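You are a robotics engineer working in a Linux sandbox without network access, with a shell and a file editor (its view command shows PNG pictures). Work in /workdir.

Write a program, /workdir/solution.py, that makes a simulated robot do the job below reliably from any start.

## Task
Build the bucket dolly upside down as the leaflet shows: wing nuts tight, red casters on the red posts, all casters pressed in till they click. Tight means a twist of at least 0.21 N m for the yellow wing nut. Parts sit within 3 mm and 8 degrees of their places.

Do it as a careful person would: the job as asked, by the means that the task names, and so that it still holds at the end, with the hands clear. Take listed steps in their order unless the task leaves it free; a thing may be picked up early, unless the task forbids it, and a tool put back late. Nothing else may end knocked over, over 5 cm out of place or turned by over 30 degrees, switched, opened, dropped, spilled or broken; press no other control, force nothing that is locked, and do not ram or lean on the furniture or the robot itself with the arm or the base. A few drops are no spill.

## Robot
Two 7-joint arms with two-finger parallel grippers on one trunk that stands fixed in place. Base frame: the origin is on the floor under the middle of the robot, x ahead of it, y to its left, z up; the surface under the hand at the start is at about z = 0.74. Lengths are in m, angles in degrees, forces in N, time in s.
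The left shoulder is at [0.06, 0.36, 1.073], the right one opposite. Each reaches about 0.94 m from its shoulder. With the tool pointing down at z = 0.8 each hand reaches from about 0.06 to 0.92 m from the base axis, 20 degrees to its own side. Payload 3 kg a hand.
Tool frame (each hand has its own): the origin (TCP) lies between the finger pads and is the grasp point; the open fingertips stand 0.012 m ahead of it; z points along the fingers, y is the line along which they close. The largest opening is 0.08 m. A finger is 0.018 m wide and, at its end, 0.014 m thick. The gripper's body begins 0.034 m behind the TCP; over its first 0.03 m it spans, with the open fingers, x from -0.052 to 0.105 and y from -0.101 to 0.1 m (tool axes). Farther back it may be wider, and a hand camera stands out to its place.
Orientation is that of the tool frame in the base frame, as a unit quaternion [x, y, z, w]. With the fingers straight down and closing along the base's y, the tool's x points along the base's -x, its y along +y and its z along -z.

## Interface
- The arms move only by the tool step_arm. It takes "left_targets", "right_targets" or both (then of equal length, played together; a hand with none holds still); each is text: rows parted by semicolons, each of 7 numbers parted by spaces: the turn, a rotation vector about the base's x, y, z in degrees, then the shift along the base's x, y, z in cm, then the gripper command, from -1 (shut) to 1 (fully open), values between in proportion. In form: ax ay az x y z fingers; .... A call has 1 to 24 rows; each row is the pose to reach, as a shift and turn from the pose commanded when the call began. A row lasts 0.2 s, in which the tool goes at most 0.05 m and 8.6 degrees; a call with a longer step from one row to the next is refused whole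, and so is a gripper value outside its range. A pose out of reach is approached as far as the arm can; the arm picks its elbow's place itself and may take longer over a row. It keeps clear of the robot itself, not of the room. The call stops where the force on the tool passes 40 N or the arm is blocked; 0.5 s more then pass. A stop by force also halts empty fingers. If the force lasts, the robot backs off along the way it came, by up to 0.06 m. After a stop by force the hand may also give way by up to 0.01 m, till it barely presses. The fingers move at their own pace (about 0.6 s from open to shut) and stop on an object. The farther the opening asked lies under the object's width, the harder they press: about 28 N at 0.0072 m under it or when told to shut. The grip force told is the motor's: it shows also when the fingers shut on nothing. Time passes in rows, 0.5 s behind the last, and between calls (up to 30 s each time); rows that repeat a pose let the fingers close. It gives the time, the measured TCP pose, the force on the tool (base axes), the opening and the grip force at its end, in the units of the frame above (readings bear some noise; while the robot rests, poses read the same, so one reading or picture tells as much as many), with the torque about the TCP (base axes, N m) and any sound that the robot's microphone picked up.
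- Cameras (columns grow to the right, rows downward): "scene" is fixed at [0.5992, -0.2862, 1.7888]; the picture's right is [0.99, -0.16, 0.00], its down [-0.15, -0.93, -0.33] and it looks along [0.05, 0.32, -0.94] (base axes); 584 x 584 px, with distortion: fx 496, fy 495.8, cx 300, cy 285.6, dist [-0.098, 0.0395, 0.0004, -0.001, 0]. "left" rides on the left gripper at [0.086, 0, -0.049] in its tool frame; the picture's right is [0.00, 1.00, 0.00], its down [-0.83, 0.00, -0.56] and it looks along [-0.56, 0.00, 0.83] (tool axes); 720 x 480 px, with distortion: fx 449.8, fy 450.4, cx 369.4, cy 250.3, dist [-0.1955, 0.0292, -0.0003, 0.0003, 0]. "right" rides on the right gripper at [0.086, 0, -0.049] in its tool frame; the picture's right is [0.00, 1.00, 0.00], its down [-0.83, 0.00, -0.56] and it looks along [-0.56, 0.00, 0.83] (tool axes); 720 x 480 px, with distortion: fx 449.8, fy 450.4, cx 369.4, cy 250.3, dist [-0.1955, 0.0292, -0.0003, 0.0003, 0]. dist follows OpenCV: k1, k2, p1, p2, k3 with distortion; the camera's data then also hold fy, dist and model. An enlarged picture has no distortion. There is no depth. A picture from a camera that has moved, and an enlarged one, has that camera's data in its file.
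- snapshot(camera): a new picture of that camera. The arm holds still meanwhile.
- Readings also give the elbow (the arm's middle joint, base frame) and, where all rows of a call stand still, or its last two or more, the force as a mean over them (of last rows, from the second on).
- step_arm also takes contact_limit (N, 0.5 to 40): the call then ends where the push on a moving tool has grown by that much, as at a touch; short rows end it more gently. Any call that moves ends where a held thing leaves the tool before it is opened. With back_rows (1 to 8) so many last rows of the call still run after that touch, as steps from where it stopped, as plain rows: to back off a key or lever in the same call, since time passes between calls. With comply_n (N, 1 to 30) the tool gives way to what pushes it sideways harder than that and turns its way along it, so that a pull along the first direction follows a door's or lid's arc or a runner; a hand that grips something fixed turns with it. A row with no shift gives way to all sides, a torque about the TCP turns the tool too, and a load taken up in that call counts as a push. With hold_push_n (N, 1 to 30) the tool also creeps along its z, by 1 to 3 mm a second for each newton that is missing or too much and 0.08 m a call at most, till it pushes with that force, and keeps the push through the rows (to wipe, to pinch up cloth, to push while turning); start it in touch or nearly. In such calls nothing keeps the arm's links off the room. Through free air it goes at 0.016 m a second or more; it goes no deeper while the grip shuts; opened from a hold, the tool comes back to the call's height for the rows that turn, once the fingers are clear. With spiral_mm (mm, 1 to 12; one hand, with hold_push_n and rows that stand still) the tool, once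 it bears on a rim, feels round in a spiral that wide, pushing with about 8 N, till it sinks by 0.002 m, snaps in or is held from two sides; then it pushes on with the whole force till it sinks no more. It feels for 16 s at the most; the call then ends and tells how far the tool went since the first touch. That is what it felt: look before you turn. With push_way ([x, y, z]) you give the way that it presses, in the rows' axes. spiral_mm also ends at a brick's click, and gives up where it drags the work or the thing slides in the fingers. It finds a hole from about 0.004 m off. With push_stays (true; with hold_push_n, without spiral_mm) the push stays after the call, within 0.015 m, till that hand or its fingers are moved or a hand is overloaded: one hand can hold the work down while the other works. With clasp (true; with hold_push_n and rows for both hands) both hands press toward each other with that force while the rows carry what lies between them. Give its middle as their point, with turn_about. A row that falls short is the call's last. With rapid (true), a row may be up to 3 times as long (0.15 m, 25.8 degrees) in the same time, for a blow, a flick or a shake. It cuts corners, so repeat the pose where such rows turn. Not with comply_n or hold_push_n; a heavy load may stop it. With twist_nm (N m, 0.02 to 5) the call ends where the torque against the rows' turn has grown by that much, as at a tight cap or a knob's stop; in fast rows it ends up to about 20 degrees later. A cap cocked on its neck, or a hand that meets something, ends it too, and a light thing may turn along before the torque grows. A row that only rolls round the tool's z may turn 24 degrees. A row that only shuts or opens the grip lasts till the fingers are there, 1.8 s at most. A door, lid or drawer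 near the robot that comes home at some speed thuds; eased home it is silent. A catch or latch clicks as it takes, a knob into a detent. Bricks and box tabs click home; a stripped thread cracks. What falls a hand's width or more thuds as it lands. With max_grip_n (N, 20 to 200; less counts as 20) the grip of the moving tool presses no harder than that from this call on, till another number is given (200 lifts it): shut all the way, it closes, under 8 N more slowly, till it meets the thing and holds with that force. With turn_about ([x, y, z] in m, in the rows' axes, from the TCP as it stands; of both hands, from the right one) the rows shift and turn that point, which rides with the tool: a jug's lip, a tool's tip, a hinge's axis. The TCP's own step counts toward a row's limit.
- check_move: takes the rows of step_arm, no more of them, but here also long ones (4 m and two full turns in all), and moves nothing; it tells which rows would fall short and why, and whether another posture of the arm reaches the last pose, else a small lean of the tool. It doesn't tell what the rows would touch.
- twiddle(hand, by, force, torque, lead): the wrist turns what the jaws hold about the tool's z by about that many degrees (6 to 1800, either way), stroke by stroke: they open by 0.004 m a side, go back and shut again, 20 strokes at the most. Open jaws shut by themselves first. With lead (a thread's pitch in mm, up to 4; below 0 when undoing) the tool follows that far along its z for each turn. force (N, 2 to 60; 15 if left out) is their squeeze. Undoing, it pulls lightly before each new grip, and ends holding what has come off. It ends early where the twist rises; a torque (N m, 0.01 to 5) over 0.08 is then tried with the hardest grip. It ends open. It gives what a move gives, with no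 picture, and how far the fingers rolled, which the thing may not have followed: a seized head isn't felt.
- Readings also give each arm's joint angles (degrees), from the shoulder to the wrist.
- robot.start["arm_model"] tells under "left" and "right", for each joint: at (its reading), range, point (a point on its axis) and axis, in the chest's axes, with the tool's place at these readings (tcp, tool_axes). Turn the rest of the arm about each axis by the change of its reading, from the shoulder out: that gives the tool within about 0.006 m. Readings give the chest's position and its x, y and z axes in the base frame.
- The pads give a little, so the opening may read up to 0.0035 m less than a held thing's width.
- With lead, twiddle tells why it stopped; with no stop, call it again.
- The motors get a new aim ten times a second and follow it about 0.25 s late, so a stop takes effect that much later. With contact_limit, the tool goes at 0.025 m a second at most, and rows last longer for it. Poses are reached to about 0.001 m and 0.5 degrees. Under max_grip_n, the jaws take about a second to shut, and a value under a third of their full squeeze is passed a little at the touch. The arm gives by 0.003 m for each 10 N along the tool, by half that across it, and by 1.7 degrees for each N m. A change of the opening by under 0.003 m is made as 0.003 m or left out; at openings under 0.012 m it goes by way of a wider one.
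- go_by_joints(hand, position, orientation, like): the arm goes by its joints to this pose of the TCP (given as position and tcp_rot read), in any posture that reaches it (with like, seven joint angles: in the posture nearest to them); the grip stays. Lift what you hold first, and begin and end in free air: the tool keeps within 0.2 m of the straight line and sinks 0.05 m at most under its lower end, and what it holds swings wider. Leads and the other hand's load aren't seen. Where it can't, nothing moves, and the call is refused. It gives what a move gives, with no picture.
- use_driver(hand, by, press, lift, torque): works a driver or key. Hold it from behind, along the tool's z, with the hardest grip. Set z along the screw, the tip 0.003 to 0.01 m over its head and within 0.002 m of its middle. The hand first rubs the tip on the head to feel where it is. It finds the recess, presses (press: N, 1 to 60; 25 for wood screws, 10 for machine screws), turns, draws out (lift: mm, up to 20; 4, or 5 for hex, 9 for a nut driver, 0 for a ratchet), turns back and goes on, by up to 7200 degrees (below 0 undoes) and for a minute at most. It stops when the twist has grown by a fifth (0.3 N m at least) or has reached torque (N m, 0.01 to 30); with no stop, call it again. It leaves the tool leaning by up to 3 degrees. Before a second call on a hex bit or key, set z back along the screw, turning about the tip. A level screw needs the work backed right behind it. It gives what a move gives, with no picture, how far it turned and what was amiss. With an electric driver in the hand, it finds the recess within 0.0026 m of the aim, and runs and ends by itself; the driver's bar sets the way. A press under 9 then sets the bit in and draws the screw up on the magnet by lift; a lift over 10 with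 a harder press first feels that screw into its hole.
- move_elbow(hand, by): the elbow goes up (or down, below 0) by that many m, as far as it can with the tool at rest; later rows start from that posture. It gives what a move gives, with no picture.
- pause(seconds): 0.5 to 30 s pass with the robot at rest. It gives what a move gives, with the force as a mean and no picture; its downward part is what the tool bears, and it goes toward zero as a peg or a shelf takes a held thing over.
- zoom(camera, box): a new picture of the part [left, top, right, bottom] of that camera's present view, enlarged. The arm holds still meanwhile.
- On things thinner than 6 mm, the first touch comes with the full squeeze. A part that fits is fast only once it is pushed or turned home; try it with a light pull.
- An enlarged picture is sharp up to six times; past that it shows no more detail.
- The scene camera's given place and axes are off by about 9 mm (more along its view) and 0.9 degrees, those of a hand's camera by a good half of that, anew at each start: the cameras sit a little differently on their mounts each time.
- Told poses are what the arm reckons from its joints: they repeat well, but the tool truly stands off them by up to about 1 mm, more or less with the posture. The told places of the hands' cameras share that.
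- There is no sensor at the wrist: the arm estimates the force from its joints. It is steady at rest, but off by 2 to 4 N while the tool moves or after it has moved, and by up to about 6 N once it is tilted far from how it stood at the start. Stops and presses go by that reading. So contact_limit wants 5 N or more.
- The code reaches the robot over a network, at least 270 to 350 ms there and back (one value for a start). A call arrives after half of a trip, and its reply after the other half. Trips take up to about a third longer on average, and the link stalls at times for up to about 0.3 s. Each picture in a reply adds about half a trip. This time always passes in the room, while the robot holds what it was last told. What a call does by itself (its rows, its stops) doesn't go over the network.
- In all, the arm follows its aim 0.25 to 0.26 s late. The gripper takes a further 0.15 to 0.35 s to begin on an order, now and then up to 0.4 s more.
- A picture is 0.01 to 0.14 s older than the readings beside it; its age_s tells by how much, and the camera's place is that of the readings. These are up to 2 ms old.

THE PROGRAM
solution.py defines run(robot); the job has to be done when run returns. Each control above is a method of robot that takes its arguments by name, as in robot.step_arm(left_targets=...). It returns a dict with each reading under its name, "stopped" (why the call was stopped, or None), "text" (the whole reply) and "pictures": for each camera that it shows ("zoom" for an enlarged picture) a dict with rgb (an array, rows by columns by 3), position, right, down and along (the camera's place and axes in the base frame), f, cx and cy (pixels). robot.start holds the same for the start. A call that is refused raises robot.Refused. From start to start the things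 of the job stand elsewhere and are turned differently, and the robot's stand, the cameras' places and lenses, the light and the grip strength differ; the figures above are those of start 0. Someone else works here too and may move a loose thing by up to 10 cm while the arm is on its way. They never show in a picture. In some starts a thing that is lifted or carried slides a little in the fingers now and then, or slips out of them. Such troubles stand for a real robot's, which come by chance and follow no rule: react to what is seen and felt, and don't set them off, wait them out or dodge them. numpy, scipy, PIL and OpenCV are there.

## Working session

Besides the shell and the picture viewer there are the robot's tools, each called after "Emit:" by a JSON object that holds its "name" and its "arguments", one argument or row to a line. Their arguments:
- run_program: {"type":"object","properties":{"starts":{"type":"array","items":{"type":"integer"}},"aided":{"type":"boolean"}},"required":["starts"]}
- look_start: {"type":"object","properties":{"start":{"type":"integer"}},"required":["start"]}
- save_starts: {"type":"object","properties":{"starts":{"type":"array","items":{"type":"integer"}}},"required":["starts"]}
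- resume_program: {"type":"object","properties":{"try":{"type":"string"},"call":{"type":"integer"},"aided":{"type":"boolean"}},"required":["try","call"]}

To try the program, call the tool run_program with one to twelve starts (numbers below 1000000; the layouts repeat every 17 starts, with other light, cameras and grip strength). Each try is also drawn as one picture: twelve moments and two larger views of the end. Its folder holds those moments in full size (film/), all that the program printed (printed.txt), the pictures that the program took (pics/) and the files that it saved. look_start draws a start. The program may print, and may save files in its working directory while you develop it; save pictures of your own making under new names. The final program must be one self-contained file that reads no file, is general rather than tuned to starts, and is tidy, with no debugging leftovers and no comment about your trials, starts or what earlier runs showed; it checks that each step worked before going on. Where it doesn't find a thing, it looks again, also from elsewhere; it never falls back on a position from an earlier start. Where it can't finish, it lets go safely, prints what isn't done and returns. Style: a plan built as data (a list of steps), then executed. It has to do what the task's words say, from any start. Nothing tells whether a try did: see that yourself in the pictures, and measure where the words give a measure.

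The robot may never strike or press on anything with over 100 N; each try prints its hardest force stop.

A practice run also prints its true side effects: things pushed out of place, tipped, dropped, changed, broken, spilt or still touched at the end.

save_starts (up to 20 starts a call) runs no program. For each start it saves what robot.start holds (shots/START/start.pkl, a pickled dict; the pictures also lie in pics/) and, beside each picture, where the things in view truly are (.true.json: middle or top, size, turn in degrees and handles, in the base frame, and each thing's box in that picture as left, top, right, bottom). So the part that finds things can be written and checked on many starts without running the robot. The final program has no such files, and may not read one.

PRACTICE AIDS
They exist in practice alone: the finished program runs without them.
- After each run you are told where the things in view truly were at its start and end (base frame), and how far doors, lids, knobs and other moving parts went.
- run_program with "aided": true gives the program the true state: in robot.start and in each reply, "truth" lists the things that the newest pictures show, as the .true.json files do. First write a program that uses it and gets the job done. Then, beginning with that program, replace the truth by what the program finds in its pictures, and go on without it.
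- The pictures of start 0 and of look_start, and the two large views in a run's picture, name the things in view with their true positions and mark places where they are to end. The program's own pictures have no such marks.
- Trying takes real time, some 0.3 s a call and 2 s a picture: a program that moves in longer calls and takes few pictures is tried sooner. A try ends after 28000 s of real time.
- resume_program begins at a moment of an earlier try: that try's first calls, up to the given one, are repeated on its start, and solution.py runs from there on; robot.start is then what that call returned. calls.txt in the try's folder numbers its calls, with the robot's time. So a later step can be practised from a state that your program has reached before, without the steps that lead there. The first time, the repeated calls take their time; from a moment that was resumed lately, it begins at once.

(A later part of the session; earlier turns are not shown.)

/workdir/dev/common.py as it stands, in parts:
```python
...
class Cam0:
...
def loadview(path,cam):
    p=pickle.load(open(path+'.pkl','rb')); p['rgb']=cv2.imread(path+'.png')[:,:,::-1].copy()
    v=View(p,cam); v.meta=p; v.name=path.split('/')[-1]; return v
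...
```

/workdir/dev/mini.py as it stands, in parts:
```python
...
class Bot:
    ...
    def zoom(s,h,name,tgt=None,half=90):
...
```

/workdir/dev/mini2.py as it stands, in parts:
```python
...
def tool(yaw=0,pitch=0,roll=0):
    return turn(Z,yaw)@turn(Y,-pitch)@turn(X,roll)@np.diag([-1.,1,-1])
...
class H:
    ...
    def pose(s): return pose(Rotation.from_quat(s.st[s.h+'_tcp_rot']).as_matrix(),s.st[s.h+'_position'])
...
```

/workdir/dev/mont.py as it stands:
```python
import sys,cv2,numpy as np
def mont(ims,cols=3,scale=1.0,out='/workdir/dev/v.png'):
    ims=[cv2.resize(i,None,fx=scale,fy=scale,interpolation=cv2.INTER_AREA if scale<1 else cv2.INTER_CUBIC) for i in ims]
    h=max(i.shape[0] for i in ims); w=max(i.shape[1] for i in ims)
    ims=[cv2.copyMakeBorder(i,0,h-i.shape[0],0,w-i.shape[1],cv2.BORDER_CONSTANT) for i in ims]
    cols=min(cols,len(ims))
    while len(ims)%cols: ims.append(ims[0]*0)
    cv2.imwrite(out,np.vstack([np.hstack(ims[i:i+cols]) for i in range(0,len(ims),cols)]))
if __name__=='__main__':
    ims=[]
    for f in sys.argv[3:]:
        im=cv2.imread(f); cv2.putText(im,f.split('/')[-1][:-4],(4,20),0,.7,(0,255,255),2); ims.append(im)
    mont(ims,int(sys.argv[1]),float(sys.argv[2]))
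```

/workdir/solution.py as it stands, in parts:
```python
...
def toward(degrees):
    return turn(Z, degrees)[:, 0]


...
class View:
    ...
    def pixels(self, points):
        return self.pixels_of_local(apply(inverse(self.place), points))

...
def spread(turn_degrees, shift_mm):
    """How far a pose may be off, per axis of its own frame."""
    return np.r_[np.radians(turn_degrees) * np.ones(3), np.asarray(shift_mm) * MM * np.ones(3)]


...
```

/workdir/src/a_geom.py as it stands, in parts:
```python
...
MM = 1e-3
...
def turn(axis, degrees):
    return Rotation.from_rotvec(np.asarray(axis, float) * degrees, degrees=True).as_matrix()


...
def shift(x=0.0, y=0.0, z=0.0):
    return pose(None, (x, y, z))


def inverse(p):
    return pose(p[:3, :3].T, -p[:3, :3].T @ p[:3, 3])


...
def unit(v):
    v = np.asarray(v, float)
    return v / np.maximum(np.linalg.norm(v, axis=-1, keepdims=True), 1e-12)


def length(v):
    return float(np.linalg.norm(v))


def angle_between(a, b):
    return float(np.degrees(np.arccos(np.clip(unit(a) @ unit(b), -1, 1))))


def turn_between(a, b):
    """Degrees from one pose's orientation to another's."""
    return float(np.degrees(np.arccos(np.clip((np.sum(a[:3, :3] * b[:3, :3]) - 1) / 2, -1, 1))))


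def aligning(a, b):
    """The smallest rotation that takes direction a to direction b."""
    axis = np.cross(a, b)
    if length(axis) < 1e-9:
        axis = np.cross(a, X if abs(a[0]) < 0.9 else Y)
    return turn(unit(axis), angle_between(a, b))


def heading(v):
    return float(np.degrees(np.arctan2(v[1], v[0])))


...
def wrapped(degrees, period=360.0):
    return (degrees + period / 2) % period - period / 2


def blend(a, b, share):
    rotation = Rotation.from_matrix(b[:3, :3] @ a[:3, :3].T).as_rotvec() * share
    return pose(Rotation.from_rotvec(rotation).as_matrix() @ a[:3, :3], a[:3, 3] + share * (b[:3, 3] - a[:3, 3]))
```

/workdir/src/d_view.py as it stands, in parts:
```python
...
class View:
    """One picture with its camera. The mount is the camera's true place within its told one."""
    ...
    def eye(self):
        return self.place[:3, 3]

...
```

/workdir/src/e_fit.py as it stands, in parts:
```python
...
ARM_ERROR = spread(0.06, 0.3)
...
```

View /workdir/dev/v.png

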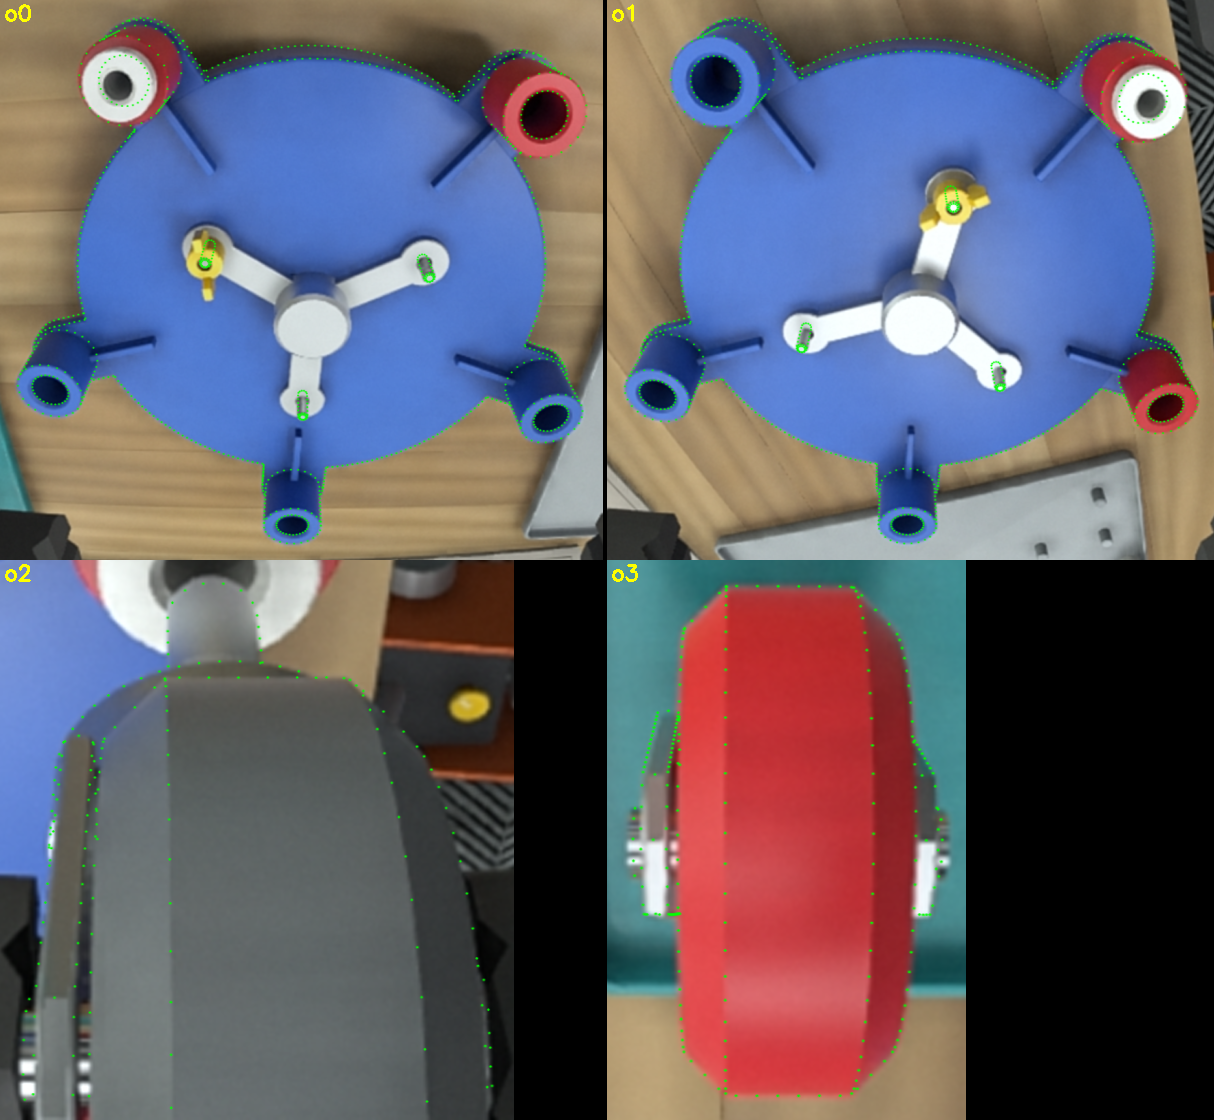

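```bash
cd /workdir
cat > src/g_arm.py <<'E'

# ---------------------------------------------------------------- the arms

class Trouble(Exception):
    """Something went wrong that another attempt may mend."""


DOWN = np.diag([-1.0, 1.0, -1.0])
CAMERA_IN_TOOL = pose(np.array([Y, unit([-0.8273, 0, -0.5619]), unit([-0.5619, 0, 0.8273])]).T, (0.086, 0, -0.0488))
UPPER_ARM, FOREARM, FOREARM_KINK, WRIST_OFFSET, WRIST_TO_TOOL = 0.3266, 0.3928, np.radians(12.1), 0.088, 0.207
TWIST_MIDDLE, TWIST_RANGE = -45.0, 158.0
WIDEST = 0.08
ROW_SHIFT, ROW_TURN, ROW_ROLL, MOST_ROWS = 0.045, 8.0, 22.6, 21

Posture = namedtuple("Posture", "wrist slack bend twist")


def pointing(yaw, lean=(0.0, 0.0)):
    """The tool turned by yaw about the vertical, then leant by so many degrees toward x and y."""
    return turn((lean[1], -lean[0], 0), 1) @ turn(Z, yaw) @ DOWN


def yaw_and_lean(tool):
    z = tool[:3, 2]
    return heading(aligning(z, -Z) @ -tool[:3, 0]), unit(z[:2]) * angle_between(z, -Z)


def straight(start, goal, stride=ROW_SHIFT):
    """Poses a row apart that lead from start to goal."""
    count = int(np.ceil(max(length(goal[:3, 3] - start[:3, 3]) / stride, turn_between(start, goal) / ROW_TURN, 1)))
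    return [blend(start, goal, (k + 1) / count) for k in range(count)]


def through(poses):
    return [p for a, b in zip(poses, poses[1:]) for p in straight(a, b)]


class Camera:
    def __init__(self, name, shake):
        self.name, self.shake = name, shake
        self.mount = np.eye(4)
        self.balance = np.ones(3)
        self.calibrated = False

    def take(self, robot, box=None):
        if box is None:
            return View(robot.snapshot(camera=self.name)["pictures"][self.name], self)
        return View(robot.zoom(camera=self.name, box=[int(v) for v in box])["pictures"]["zoom"], self)


class Arm:
    def __init__(self, robot, name):
        self.robot, self.name = robot, name
        self.side = 1 if name == "left" else -1
        self.shoulder = np.array([0.06, 0.36 * self.side, 1.073])
        self.parking = pose(pointing(50 * self.side), (0.3, 0.65 * self.side, 1.08))
        self.camera = Camera(name, ARM_ERROR)
        self.snaps = 0
        self.note(robot.start)
        self.opening = WIDEST

    def note(self, reply):
        self.pose = pose(Rotation.from_quat(reply[self.name + "_tcp_rot"]).as_matrix(), reply[self.name + "_position"])
        self.force = np.array(reply[self.name + "_ft_force"])
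        self.width = reply[self.name + "_width"]
        self.joints = np.array(reply[self.name + "_joint angles"])
        self.snaps += any(sound in str(reply.get("heard", "")) for sound in ("snap", "click"))

    def posture(self, tools):
        """With the elbow up: the wrist's place, the reach to spare, and the wrist's bend and twist."""
        x, z = tools[..., :3, 0], tools[..., :3, 2]
        flange = tools[..., :3, 3] - WRIST_TO_TOOL * z
        forearm = unit(flange - self.shoulder)
        for _ in range(5):
            ahead = unit(forearm - np.sum(forearm * z, axis=-1, keepdims=True) * z)
            wrist = flange - WRIST_OFFSET * ahead
            span = np.linalg.norm(wrist - self.shoulder, axis=-1, keepdims=True)
            along = (wrist - self.shoulder) / span
            cosine = (FOREARM ** 2 + span ** 2 - UPPER_ARM ** 2) / (2 * FOREARM * span)
            dip = np.arccos(np.clip(cosine, -1, 1)) + FOREARM_KINK
            forearm = np.cos(dip) * along - np.sin(dip) * unit(Z - along[..., 2:] * along)
        bend = np.degrees(np.arcsin(np.clip(np.sum(forearm * ahead, axis=-1), -1, 1)))
        outward = np.sum(ahead * unit((flange - self.shoulder) * (1, 1, 0)), axis=-1)
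        twist = self.side * np.degrees(np.arctan2(np.sum(np.cross(ahead, x) * z, axis=-1), -np.sum(ahead * x, axis=-1)))
        return Posture(wrist, UPPER_ARM + FOREARM - span[..., 0], np.where(outward > -0.2, bend, -bend),
                       wrapped(twist - TWIST_MIDDLE))

    def reaches(self, tools, spare=0.0):
        posture = self.posture(tools)
        return ((posture.slack > (3 + spare) * MM) & (posture.bend > 10 + spare)
                & (np.abs(posture.twist) < TWIST_RANGE - 2 * spare))

    @staticmethod
    def rows_text(steps):
        return "; ".join(" ".join(f"{v:.4f}" for v in (*rotation, *(100 * np.asarray(move)), 2 * opening / WIDEST - 1))
                         for rotation, move, opening in steps)

    def steps_to(self, poses):
        return [(Rotation.from_matrix(p[:3, :3] @ self.pose[:3, :3].T).as_rotvec(degrees=True),
                 p[:3, 3] - self.pose[:3, 3], self.opening) for p in poses]

    def play(self, steps, **options):
        """Runs rows of (turn, shift, opening); tells whether a limit that was asked for ended them."""
        reply = self.robot.step_arm(**{self.name + "_targets": self.rows_text(steps)}, **options)
        self.note(reply)
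        self.opening = steps[-1][2]
        stopped = reply["stopped"] or ""
        if "out of reach" in reply["text"]:
            raise Trouble(f"the {self.name} arm fell short")
        if stopped and "asked" not in stopped:
            raise Trouble(stopped)
        return bool(stopped)

    def follow(self, poses):
        """Goes along the poses through free air, and makes sure that it got there."""
        calls = int(np.ceil(len(poses) / MOST_ROWS))
        for part in np.array_split(np.array(poses), calls):
            if self.play(self.steps_to(part), **({}))  or length(self.pose[:3, 3] - part[-1][:3, 3]) > 0.012:
                raise Trouble(f"the {self.name} hand was held up")

    def go(self, goal):
        self.follow(straight(self.pose, goal))

    def rise(self, height):
        self.go(shift(z=height) @ self.pose)

    def feel(self, goal, limit=8.0):
        """Goes to the goal until it meets something; tells how far short it stayed."""
        for _ in range(4):
            before = length(goal[:3, 3] - self.pose[:3, 3])
            if not self.play(self.steps_to(straight(self.pose, goal, 0.005)), contact_limit=limit):
                return 0.0
            left = length(goal[:3, 3] - self.pose[:3, 3])
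            if left < 1.2 * MM or before - left < 1.5 * MM:
                break
        return left

    def grip(self, opening):
        self.play([(np.zeros(3), np.zeros(3), float(np.clip(opening, 0, WIDEST)))])

    def look(self, box=None):
        view = self.camera.take(self.robot, box)
        self.pose = view.told @ inverse(CAMERA_IN_TOOL) if box is None else pose(
            self.pose[:3, :3], view.told[:3, 3] - self.pose[:3, :3] @ CAMERA_IN_TOOL[:3, 3])
        return view

    def facing(self, point, distance, yaw, lean=(0.0, 0.0)):
        """The tool pose at which the hand's camera looks at the point from that far."""
        rotation = pointing(yaw, lean)
        return pose(rotation, point - rotation @ (distance * CAMERA_IN_TOOL[:3, 2] + CAMERA_IN_TOOL[:3, 3]))

    def swings(self, start, goal):
        """Ways from start to goal for which the arm's joints suffice: direct or drawn in, either way round."""
        (yaw, lean), (last_yaw, last_lean) = yaw_and_lean(start), yaw_and_lean(goal)
        short = wrapped(last_yaw - yaw)
        for swing, drawn_in in itertools.product((short, short - np.copysign(360, short)), (0, 0.06, 0.15)):
            way = goal[:3, 3] - start[:3, 3]
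            count = int(np.ceil(max((length(way) + 2 * drawn_in) / ROW_SHIFT,
                                    np.hypot(swing, length(last_lean - lean)) / ROW_TURN, 1)))
            poses = []
            for share in np.linspace(0, 1, count + 1):
                at, bulge = start[:3, 3] + share * way, np.sin(np.pi * share)
                at = at + drawn_in * bulge * unit((self.shoulder - at) * (1, 1, 0))
                leaning = (lean + share * (last_lean - lean)) * (1 - bulge * min(drawn_in / 0.1, 1))
                poses.append(pose(pointing(yaw + share * swing, leaning), at))
            if count == 1 or self.reaches(np.array(poses[1:-1])).all():
                yield np.array(poses)
E
python3 - <<'E'
import re
s=open('/workdir/src/g_arm.py').read()
s=s.replace("if self.play(self.steps_to(part), **({}))  or length(self.pose[:3, 3] - part[-1][:3, 3]) > 0.012:","self.play(self.steps_to(part))\n            if length(self.pose[:3, 3] - part[-1][:3, 3]) > 0.012:")
open('/workdir/src/g_arm.py','w').write(s)
E
cat > dev/t5.py <<'E'
from common import *
import json
np.set_printoptions(precision=3,suppress=True,linewidth=200)
class R: pass
for s in range(0,17,4):
    R.start=pickle.load(open(f'/workdir/shots/{s}/start.pkl','rb'))
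    for n in('left','right'):
        a=Arm(R,n); p=a.posture(a.pose); print(n,a.joints,round(float(p.bend),1),round(float(p.twist+TWIST_MIDDLE),1),round(float(p.slack),3))
a=Arm(R,'left'); print(a.posture(pose(Rotation.from_quat([0.979,-0.203,0,0]).as_matrix(),[0.6419,-0.0928,0.8037])))
print(yaw_and_lean(pose(pointing(30,(20,-10)))),pointing(30,(20,-10))[:,2])
for r in(.6,.7,.8,.85,.89):
    print(r,[(l,int(a.posture(t).bend),int(a.posture(t).slack*1000)) for l in(0,15,30,45,55) for t in[pose(pointing(0,(l,0)),[.06+r,.36,.76])]])
for f in sorted(glob.glob('/workdir/runs/011_start1/pics/*zoom.json'))[:2]: print({k:(np.round(v,3) if not isinstance(v,(str,dict)) else v) for k,v in json.load(open(f)).items()})
v=loadview('/workdir/runs/011_start1/s1',Cam0()); print(inverse(v.meta['pose'])@v.told, v.f,v.centre)
E
cd dev; OMP_NUM_THREADS=1 python3 t5.py
```

```text
left [  5.5   4.8  -1.2 118.5   0.1  56.7   4.2] 56.8 4.2 0.216
right [ 16.7   6.3   5.6 119.5  -0.8  54.2  22.7] 54.2 22.2 0.221
left [  5.4  -5.7   4.8 121.3   0.6  64.5   9.9] 64.6 10.3 0.229
right [  8.2  -1.8   6.3 123.1   0.2  58.8  14.2] 58.8 14.4 0.237
left [ -0.4  -8.2   0.3 131.    0.1  57.2  -0.1] 57.2 -0.1 0.275
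right [ 14.5   9.8   4.9 113.1  -1.   57.1  19.9] 57.1 19.2 0.193
left [ 19.8  -6.2   5.  135.    0.7  51.2  24.3] 51.2 24.8 0.294
right [  5.1   6.3   2.6 120.4  -0.4  53.2   8. ] 53.3 7.7 0.225
left [  7.9  -7.    6.7 124.3   0.9  62.7  14.1] 62.7 14.8 0.242
right [ 10.2 -21.9   6.8 135.1   2.8  66.7  15.3] 66.6 17.6 0.295
Posture(wrist=array([ 0.572, -0.039,  1.011]), slack=np.float64(0.06710171207513826), bend=array(49.826), twist=np.float64(-120.54111734213467))
(29.999999999999993, array([ 20., -10.])) [ 0.34  -0.17  -0.925]
0.6 [(0, 27, 196), (15, 4, 238), (30, -19, 263), (45, -16, 193), (55, -32, 223)]
0.7 [(0, 40, 98), (15, 16, 141), (30, -6, 169), (45, -3, 94), (55, -19, 125)]
0.8 [(0, 69, 0), (15, 32, 44), (30, 8, 74), (45, -13, 85), (55, -1, 27)]
0.85 [(0, 69, -49), (15, 52, -4), (30, 19, 25), (45, -3, 38), (55, -16, 35)]
0.89 [(0, 70, -89), (15, 52, -44), (30, 33, -12), (45, 12, 0), (55, 1, -1)]
{'position': array([0.528, 0.168, 0.883]), 'right': array([-0.002,  1.   ,  0.002]), 'down': array([0.829, 0.   , 0.559]), 'along': array([ 0.559,  0.003, -0.829]), 'f': np.float64(903.9), 'cx': np.float64(358.7), 'cy': np.float64(252.3), 'age_s': np.float64(0.019)}
{'position': array([ 0.473, -0.116,  0.898]), 'right': array([ 0.007,  1.   , -0.002]), 'down': array([ 0.827, -0.004,  0.562]), 'along': array([ 0.562, -0.006, -0.827]), 'f': np.float64(590.6), 'cx': np.float64(359.3), 'cy': np.float64(132.4), 'age_s': np.float64(0.018)}
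[[-0.001 -0.827 -0.562  0.087]
 [ 1.    -0.001 -0.001  0.001]
 [ 0.    -0.562  0.827 -0.047]
 [ 0.     0.     0.     1.   ]] [590.6 590.6] [358.8 131.9]
```

```bash
cd /workdir; python3 - <<'E'
s=open('/workdir/src/g_arm.py').read()
a=s.index("        self.pose = view.told @ inverse(CAMERA_IN_TOOL) if box"); b=s.index("        return view")
s=s[:a]+"        self.pose = view.told @ inverse(CAMERA_IN_TOOL)\n"+s[b:]
open('/workdir/src/g_arm.py','w').write(s)
E
cat > dev/collect.py <<'E'

import pickle,time
def save(v,name,**k):
    p=dict(position=v.told[:3,3],right=v.told[:3,0],down=v.told[:3,1],along=v.told[:3,2],f=v.f[0],fy=v.f[1],cx=v.centre[0]+.5,cy=v.centre[1]+.5,dist=v.dist,**k)
    cv2.imwrite(name+'.png',v.rgb[:,:,::-1]); pickle.dump(p,open(name+'.pkl','wb'))
def swing(a,goal):
    for path in a.swings(a.pose,goal): return a.follow(path[1:])
    raise Trouble('no way')
def view(a,point,dist,twist,lean,name):
    for pull in np.arange(0,.25,.02):
        p=point+pull*unit((a.shoulder-point)*(1,1,0)); az=heading(p-a.shoulder)
        T=a.facing(p,dist,az+twist,turn(Z,az)[:2,:2]@np.array(lean))
        if a.reaches(T,4) and T[0,3]<.77: break
    swing(a,T); save(a.look(),name,joints=a.joints,width=a.width,model=a.posture(a.pose))
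def run(robot):
    L,R=Arm(robot,'left'),Arm(robot,'right'); S=Camera('scene',spread(.3,3))
    for a in(L,R): swing(a,a.parking)
    r=robot.snapshot(camera='scene'); truth=r['truth']; v=View(r['pictures']['scene'],S); save(v,'full',truth=truth)
    b=np.array([t for t in truth if 'dolly' in t['name']][0]['centre'])
    for n,c in(('tl',[.75,b[1]+.27,.75]),('tm',[.73,b[1],.75]),('tr',[.75,b[1]-.27,.75])):
        px=v.pixels(np.array(c)+.26*np.array([toward(a) for a in range(0,360,30)])); side=min(580,np.ptp(px,axis=0).max()); lo=np.clip((px.min(0)+px.max(0)-side)/2,0,583-side)
        save(S.take(robot,[*lo.astype(int),*(lo.astype(int)+int(side))]),n)
    for a in(L,R):
        s=a.side
        for i,(tw,ln) in enumerate([(s*80,(0,0)),(0,(0,-25*s)),(-s*60,(10,10*s)),(-s*130,(0,0))]): view(a,b+[0,0,.02],.3,tw,ln,f'{a.name[0]}b{i}')
        for i,(x,tw) in enumerate([(.66,-s*60),(.8,s*30)]): view(a,np.array([x,b[1]+s*.27,.76]),.27,tw,(0,0),f'{a.name[0]}t{i}')
        swing(a,a.parking)
E
sed -i 's/model=a.posture(a.pose))/model=tuple(a.posture(a.pose)))/' dev/collect.py
cat src/[a-g]_*.py dev/collect.py > solution.py
```

```text
(no output)
```

Emit:
{"name": "run_program", "arguments": {
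  "starts": [2,5,7,8,10,14],
  "aided": true
}}

```text
start 2: the program ran to its end; ended at 68 s after 32 calls; force stops 0; side effects: none; picture: runs/014_start2/film.png
truly, at the start (base frame, m): dolly base middle [0.793, -0.103, 0.773], turned -96.0 degrees; three-armed brace middle [0.86, 0.17, 0.755], turned -90.0 degrees; white caster socket middle [0.65, 0.22, 0.76], turned -90.0 degrees; white caster socket middle [0.65, 0.17, 0.76], turned -90.0 degrees; white caster socket middle [0.65, 0.12, 0.76], turned -90.0 degrees; white caster socket middle [0.764, 0.183, 0.76], turned 41.0 degrees; white caster socket middle [0.702, 0.151, 0.76], turned -99.0 degrees; yellow wing nut middle [0.697, 0.286, 0.749], turned 32.0 degrees; yellow wing nut middle [0.793, 0.284, 0.749], turned 134.0 degrees; yellow wing nut middle [0.755, 0.12, 0.753], turned 0.0 degrees; grey caster middle [0.648, -0.345, 0.791], turned -94.0 degrees; red caster middle [0.725, -0.432, 0.757], turned -168.0 degrees; grey caster middle [0.726, -0.362, 0.76], turned 78.0 degrees; grey caster middle [0.841, -0.391, 0.761], turned -110.0 degrees; red caster middle [0.952, -0.325, 0.76], turned 165.0 degrees; grey socket tray middle [0.78, 0.17, 0.748], turned -90.0 degrees
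truly, at the end (base frame, m): dolly base middle [0.793, -0.103, 0.773], turned -96.0 degrees; three-armed brace middle [0.86, 0.17, 0.755], turned -90.0 degrees; white caster socket middle [0.65, 0.22, 0.76], turned -90.0 degrees; white caster socket middle [0.65, 0.17, 0.76], turned -90.0 degrees; white caster socket middle [0.65, 0.12, 0.76], turned -90.0 degrees; white caster socket middle [0.764, 0.183, 0.76], turned 41.0 degrees; white caster socket middle [0.702, 0.151, 0.76], turned -99.0 degrees; yellow wing nut middle [0.697, 0.286, 0.749], turned 32.0 degrees; yellow wing nut middle [0.793, 0.284, 0.749], turned 134.0 degrees; yellow wing nut middle [0.755, 0.12, 0.753], turned 0.0 degrees; grey caster middle [0.648, -0.345, 0.791], turned -94.0 degrees; red caster middle [0.725, -0.432, 0.757], turned -168.0 degrees; grey caster middle [0.726, -0.362, 0.76], turned 78.0 degrees; grey caster middle [0.841, -0.391, 0.761], turned -110.0 degrees; red caster middle [0.952, -0.325, 0.76], turned 165.0 degrees

start 5: the program ran to its end; ended at 66 s after 32 calls; force stops 0; side effects: none; picture: runs/014_start5/film.png
truly, at the start (base frame, m): dolly base middle [0.727, -0.103, 0.773], turned -178.0 degrees; three-armed brace middle [0.807, 0.163, 0.755], turned -91.0 degrees; white caster socket middle [0.598, 0.219, 0.76], turned -91.0 degrees; white caster socket middle [0.753, 0.285, 0.756], turned -122.0 degrees; white caster socket middle [0.596, 0.119, 0.76], turned -91.0 degrees; white caster socket middle [0.669, 0.158, 0.76], turned -128.0 degrees; white caster socket middle [0.601, 0.263, 0.756], turned 96.0 degrees; yellow wing nut middle [0.703, 0.216, 0.753], turned -1.0 degrees; yellow wing nut middle [0.677,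 0.287, 0.749], turned 36.0 degrees; yellow wing nut middle [0.701, 0.116, 0.753], turned -1.0 degrees; grey caster middle [0.602, -0.348, 0.791], turned -90.0 degrees; red caster middle [0.671, -0.428, 0.756], turned 84.0 degrees; grey caster middle [0.818, -0.412, 0.759], turned 59.0 degrees; grey caster middle [0.825, -0.336, 0.76], turned 165.0 degrees; red caster middle [0.904, -0.361, 0.759], turned 176.0 degrees; grey socket tray middle [0.727, 0.165, 0.748], turned -91.0 degrees
truly, at the end (base frame, m): dolly base middle [0.727, -0.103, 0.773], turned -178.0 degrees; three-armed brace middle [0.807, 0.163, 0.755], turned -91.0 degrees; white caster socket middle [0.598, 0.219, 0.76], turned -91.0 degrees; white caster socket middle [0.753, 0.285, 0.756], turned -122.0 degrees; white caster socket middle [0.596, 0.119, 0.76], turned -91.0 degrees; white caster socket middle [0.669, 0.158, 0.76], turned -128.0 degrees; white caster socket middle [0.601, 0.263, 0.756], turned 96.0 degrees; yellow wing nut middle [0.703, 0.216, 0.753], turned -1.0 degrees; yellow wing nut middle [0.677, 0.287, 0.749], turned 36.0 degrees; yellow wing nut middle [0.701, 0.116, 0.753], turned -1.0 degrees; grey caster middle [0.602, -0.348, 0.791], turned -90.0 degrees; red caster middle [0.671, -0.428, 0.756], turned 84.0 degrees; grey caster middle [0.818, -0.412, 0.759], turned 59.0 degrees; grey caster middle [0.825, -0.336, 0.76], turned 165.0 degrees; red caster middle [0.904, -0.361, 0.759], turned 176.0 degrees

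start 7: the program ran to its end; ended at 67 s after 32 calls; force stops 0; side effects: none; picture: runs/014_start7/film.png
truly, at the start (base frame, m): dolly base middle [0.775, -0.044, 0.773], turned 90.0 degrees; three-armed brace middle [0.86, 0.22, 0.755], turned -90.0 degrees; white caster socket middle [0.622, 0.336, 0.756], turned 159.0 degrees; white caster socket middle [0.65, 0.22, 0.76], turned -90.0 degrees; white caster socket middle [0.65, 0.17, 0.76], turned -90.0 degrees; white caster socket middle [0.7, 0.27, 0.76], turned -90.0 degrees; white caster socket middle [0.864, 0.327, 0.756], turned 179.0 degrees; yellow wing nut middle [0.763, 0.333, 0.749], turned -133.0 degrees; yellow wing nut middle [0.687, 0.336, 0.749], turned 60.0 degrees; yellow wing nut middle [0.755, 0.17, 0.753], turned 0.0 degrees; grey caster middle [0.654, -0.295, 0.791], turned -87.0 degrees; red caster middle [0.733, -0.378, 0.756], turned -147.0 degrees; grey caster middle [0.701, -0.275, 0.776], turned -42.0 degrees; grey caster middle [0.869, -0.271, 0.76], turned -164.0 degrees; red caster middle [0.93, -0.35, 0.768], turned 1.0 degrees; teal caster tray middle [0.782, -0.293, 0.757], turned -91.0 degrees
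truly, at the end (base frame, m): dolly base middle [0.775, -0.044, 0.773], turned 90.0 degrees; three-armed brace middle [0.86, 0.22, 0.755], turned -90.0 degrees; white caster socket middle [0.622, 0.336, 0.756], turned 159.0 degrees; white caster socket middle [0.65, 0.22, 0.76], turned -90.0 degrees; white caster socket middle [0.65, 0.17, 0.76], turned -90.0 degrees; white caster socket middle [0.7, 0.27, 0.76], turned -90.0 degrees; white caster socket middle [0.864, 0.327, 0.756], turned 179.0 degrees; yellow wing nut middle [0.763, 0.333, 0.749], turned -133.0 degrees; yellow wing nut middle [0.687, 0.336, 0.749], turned 60.0 degrees; yellow wing nut middle [0.755, 0.17, 0.753], turned 0.0 degrees; grey caster middle [0.654, -0.295, 0.791], turned -87.0 degrees; red caster middle [0.733, -0.378, 0.756], turned -147.0 degrees; grey caster middle [0.701, -0.275, 0.776], turned -42.0 degrees; grey caster middle [0.869, -0.271, 0.76], turned -164.0 degrees; red caster middle [0.93, -0.35, 0.768], turned 1.0 degrees

start 8: the program ran to its end; ended at 63 s after 32 calls; force stops 0; side effects: none; picture: runs/014_start8/film.png
truly, at the start (base frame, m): dolly base middle [0.806, 0.065, 0.773], turned -88.0 degrees; three-armed brace middle [0.86, 0.346, 0.755], turned -1.0 degrees; white caster socket middle [0.65, 0.37, 0.76], turned -90.0 degrees; white caster socket middle [0.65, 0.32, 0.76], turned -90.0 degrees; white caster socket middle [0.65, 0.27, 0.76], turned -90.0 degrees; white caster socket middle [0.686, 0.425, 0.756], turned -113.0 degrees; white caster socket middle [0.762, 0.319, 0.76], turned 20.0 degrees; yellow wing nut middle [0.754, 0.392, 0.753], turned -167.0 degrees; yellow wing nut middle [0.741, 0.433, 0.749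], turned -57.0 degrees; yellow wing nut middle [0.755, 0.27, 0.753], turned 0.0 degrees; grey caster middle [0.652, -0.198, 0.791], turned -90.0 degrees; red caster middle [0.731, -0.212, 0.766], turned 111.0 degrees; grey caster middle [0.802, -0.267, 0.756], turned 57.0 degrees; grey caster middle [0.844, -0.198, 0.791], turned -90.0 degrees; red caster middle [0.851, -0.125, 0.759], turned -90.0 degrees; teal caster tray middle [0.78, -0.195, 0.757], turned -90.0 degrees
truly, at the end (base frame, m): dolly base middle [0.806, 0.065, 0.773], turned -88.0 degrees; three-armed brace middle [0.86, 0.346, 0.755], turned -1.0 degrees; white caster socket middle [0.65, 0.37, 0.76], turned -90.0 degrees; white caster socket middle [0.65, 0.32, 0.76], turned -90.0 degrees; white caster socket middle [0.65, 0.27, 0.76], turned -90.0 degrees; white caster socket middle [0.686, 0.425, 0.756], turned -113.0 degrees; white caster socket middle [0.762, 0.319, 0.76], turned 20.0 degrees; yellow wing nut middle [0.754, 0.392, 0.753], turned -167.0 degrees; yellow wing nut middle [0.741, 0.433, 0.749], turned -57.0 degrees; yellow wing nut middle [0.755, 0.27, 0.753], turned 0.0 degrees; grey caster middle [0.652, -0.198, 0.791], turned -90.0 degrees; red caster middle [0.731, -0.212, 0.766], turned 111.0 degrees; grey caster middle [0.802, -0.267, 0.756], turned 57.0 degrees; grey caster middle [0.844, -0.198, 0.791], turned -90.0 degrees; red caster middle [0.851, -0.125, 0.759], turned -90.0 degrees

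start 10: the program ran to its end; ended at 64 s after 32 calls; force stops 0; side effects: none; picture: runs/014_start10/film.png
truly, at the start (base frame, m): dolly base middle [0.739, -0.143, 0.773], turned -90.0 degrees; three-armed brace middle [0.81, 0.12, 0.755], turned -90.0 degrees; white caster socket middle [0.787, 0.234, 0.756], turned -116.0 degrees; white caster socket middle [0.6, 0.12, 0.76], turned -90.0 degrees; white caster socket middle [0.6, 0.07, 0.76], turned -90.0 degrees; white caster socket middle [0.683, 0.185, 0.76], turned -53.0 degrees; white caster socket middle [0.583, 0.215, 0.756], turned 116.0 degrees; yellow wing nut middle [0.684, 0.238, 0.749], turned -140.0 degrees; yellow wing nut middle [0.705, 0.12, 0.753], turned 0.0 degrees; yellow wing nut middle [0.705, 0.07, 0.753], turned 0.0 degrees; grey caster middle [0.602, -0.398, 0.791], turned -90.0 degrees; red caster middle [0.665, -0.434, 0.76], turned -135.0 degrees; grey caster middle [0.811, -0.48, 0.756], turned -102.0 degrees; grey caster middle [0.815, -0.364, 0.763], turned 160.0 degrees; red caster middle [0.918, -0.422, 0.758], turned -136.0 degrees; teal caster tray middle [0.73, -0.395, 0.757], turned -90.0 degrees
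truly, at the end (base frame, m): dolly base middle [0.739, -0.143, 0.773], turned -90.0 degrees; three-armed brace middle [0.81, 0.12, 0.755], turned -90.0 degrees; white caster socket middle [0.787, 0.234, 0.756], turned -116.0 degrees; white caster socket middle [0.6, 0.12, 0.76], turned -90.0 degrees; white caster socket middle [0.6, 0.07, 0.76], turned -90.0 degrees; white caster socket middle [0.683, 0.185, 0.76], turned -53.0 degrees; white caster socket middle [0.583, 0.215, 0.756], turned 116.0 degrees; yellow wing nut middle [0.684, 0.238, 0.749], turned -140.0 degrees; yellow wing nut middle [0.705, 0.12, 0.753], turned 0.0 degrees; yellow wing nut middle [0.705, 0.07, 0.753], turned 0.0 degrees; grey caster middle [0.602, -0.398, 0.791], turned -90.0 degrees; red caster middle [0.665, -0.434, 0.76], turned -135.0 degrees; grey caster middle [0.811, -0.48, 0.756], turned -102.0 degrees; grey caster middle [0.815, -0.364, 0.763], turned 160.0 degrees; red caster middle [0.918, -0.422, 0.758], turned -136.0 degrees

start 14: the program ran to its end; ended at 62 s after 32 calls; force stops 0; side effects: none; picture: runs/014_start14/film.png
truly, at the start (base frame, m): dolly base middle [0.814, -0.093, 0.773], turned -91.0 degrees; three-armed brace middle [0.86, 0.17, 0.755], turned -90.0 degrees; white caster socket middle [0.737, 0.265, 0.756], turned 149.0 degrees; white caster socket middle [0.65, 0.17, 0.76], turned -90.0 degrees; white caster socket middle [0.65, 0.12, 0.76], turned -90.0 degrees; white caster socket middle [0.693, 0.156, 0.76], turned 179.0 degrees; white caster socket middle [0.797, 0.264, 0.756], turned -140.0 degrees; yellow wing nut middle [0.657, 0.289, 0.749], turned 57.0 degrees; yellow wing nut middle [0.755,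 0.17, 0.753], turned 0.0 degrees; yellow wing nut middle [0.755, 0.12, 0.753], turned 0.0 degrees; grey caster middle [0.652, -0.348, 0.791], turned -90.0 degrees; red caster middle [0.813, -0.378, 0.77], turned 5.0 degrees; grey caster middle [0.815, -0.414, 0.759], turned 70.0 degrees; grey caster middle [0.946, -0.269, 0.755], turned 26.0 degrees; red caster middle [0.846, -0.303, 0.766], turned -154.0 degrees
truly, at the end (base frame, m): dolly base middle [0.814, -0.093, 0.773], turned -91.0 degrees; three-armed brace middle [0.86, 0.17, 0.755], turned -90.0 degrees; white caster socket middle [0.737, 0.265, 0.756], turned 149.0 degrees; white caster socket middle [0.65, 0.17, 0.76], turned -90.0 degrees; white caster socket middle [0.65, 0.12, 0.76], turned -90.0 degrees; white caster socket middle [0.693, 0.156, 0.76], turned 179.0 degrees; white caster socket middle [0.797, 0.264, 0.756], turned -140.0 degrees; yellow wing nut middle [0.657, 0.289, 0.749], turned 57.0 degrees; yellow wing nut middle [0.755, 0.17, 0.753], turned 0.0 degrees; yellow wing nut middle [0.755, 0.12, 0.753], turned 0.0 degrees; grey caster middle [0.652, -0.348, 0.791], turned -90.0 degrees; red caster middle [0.813, -0.378, 0.77], turned 5.0 degrees; grey caster middle [0.815, -0.414, 0.759], turned 70.0 degrees; grey caster middle [0.946, -0.269, 0.755], turned 26.0 degrees; red caster middle [0.846, -0.303, 0.766], turned -154.0 degrees
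```

```bash
cd /workdir
python3 dev/mont.py 3 0.85 runs/014_start{2,5,7,8,10,14}/full.png; cp dev/v.png dev/v1.png;  python3 dev/mont.py 3 0.9 runs/014_start{7,10,14}/tl.png runs/014_start{7,10,14}/tr.png
```

```text
(no output)
```

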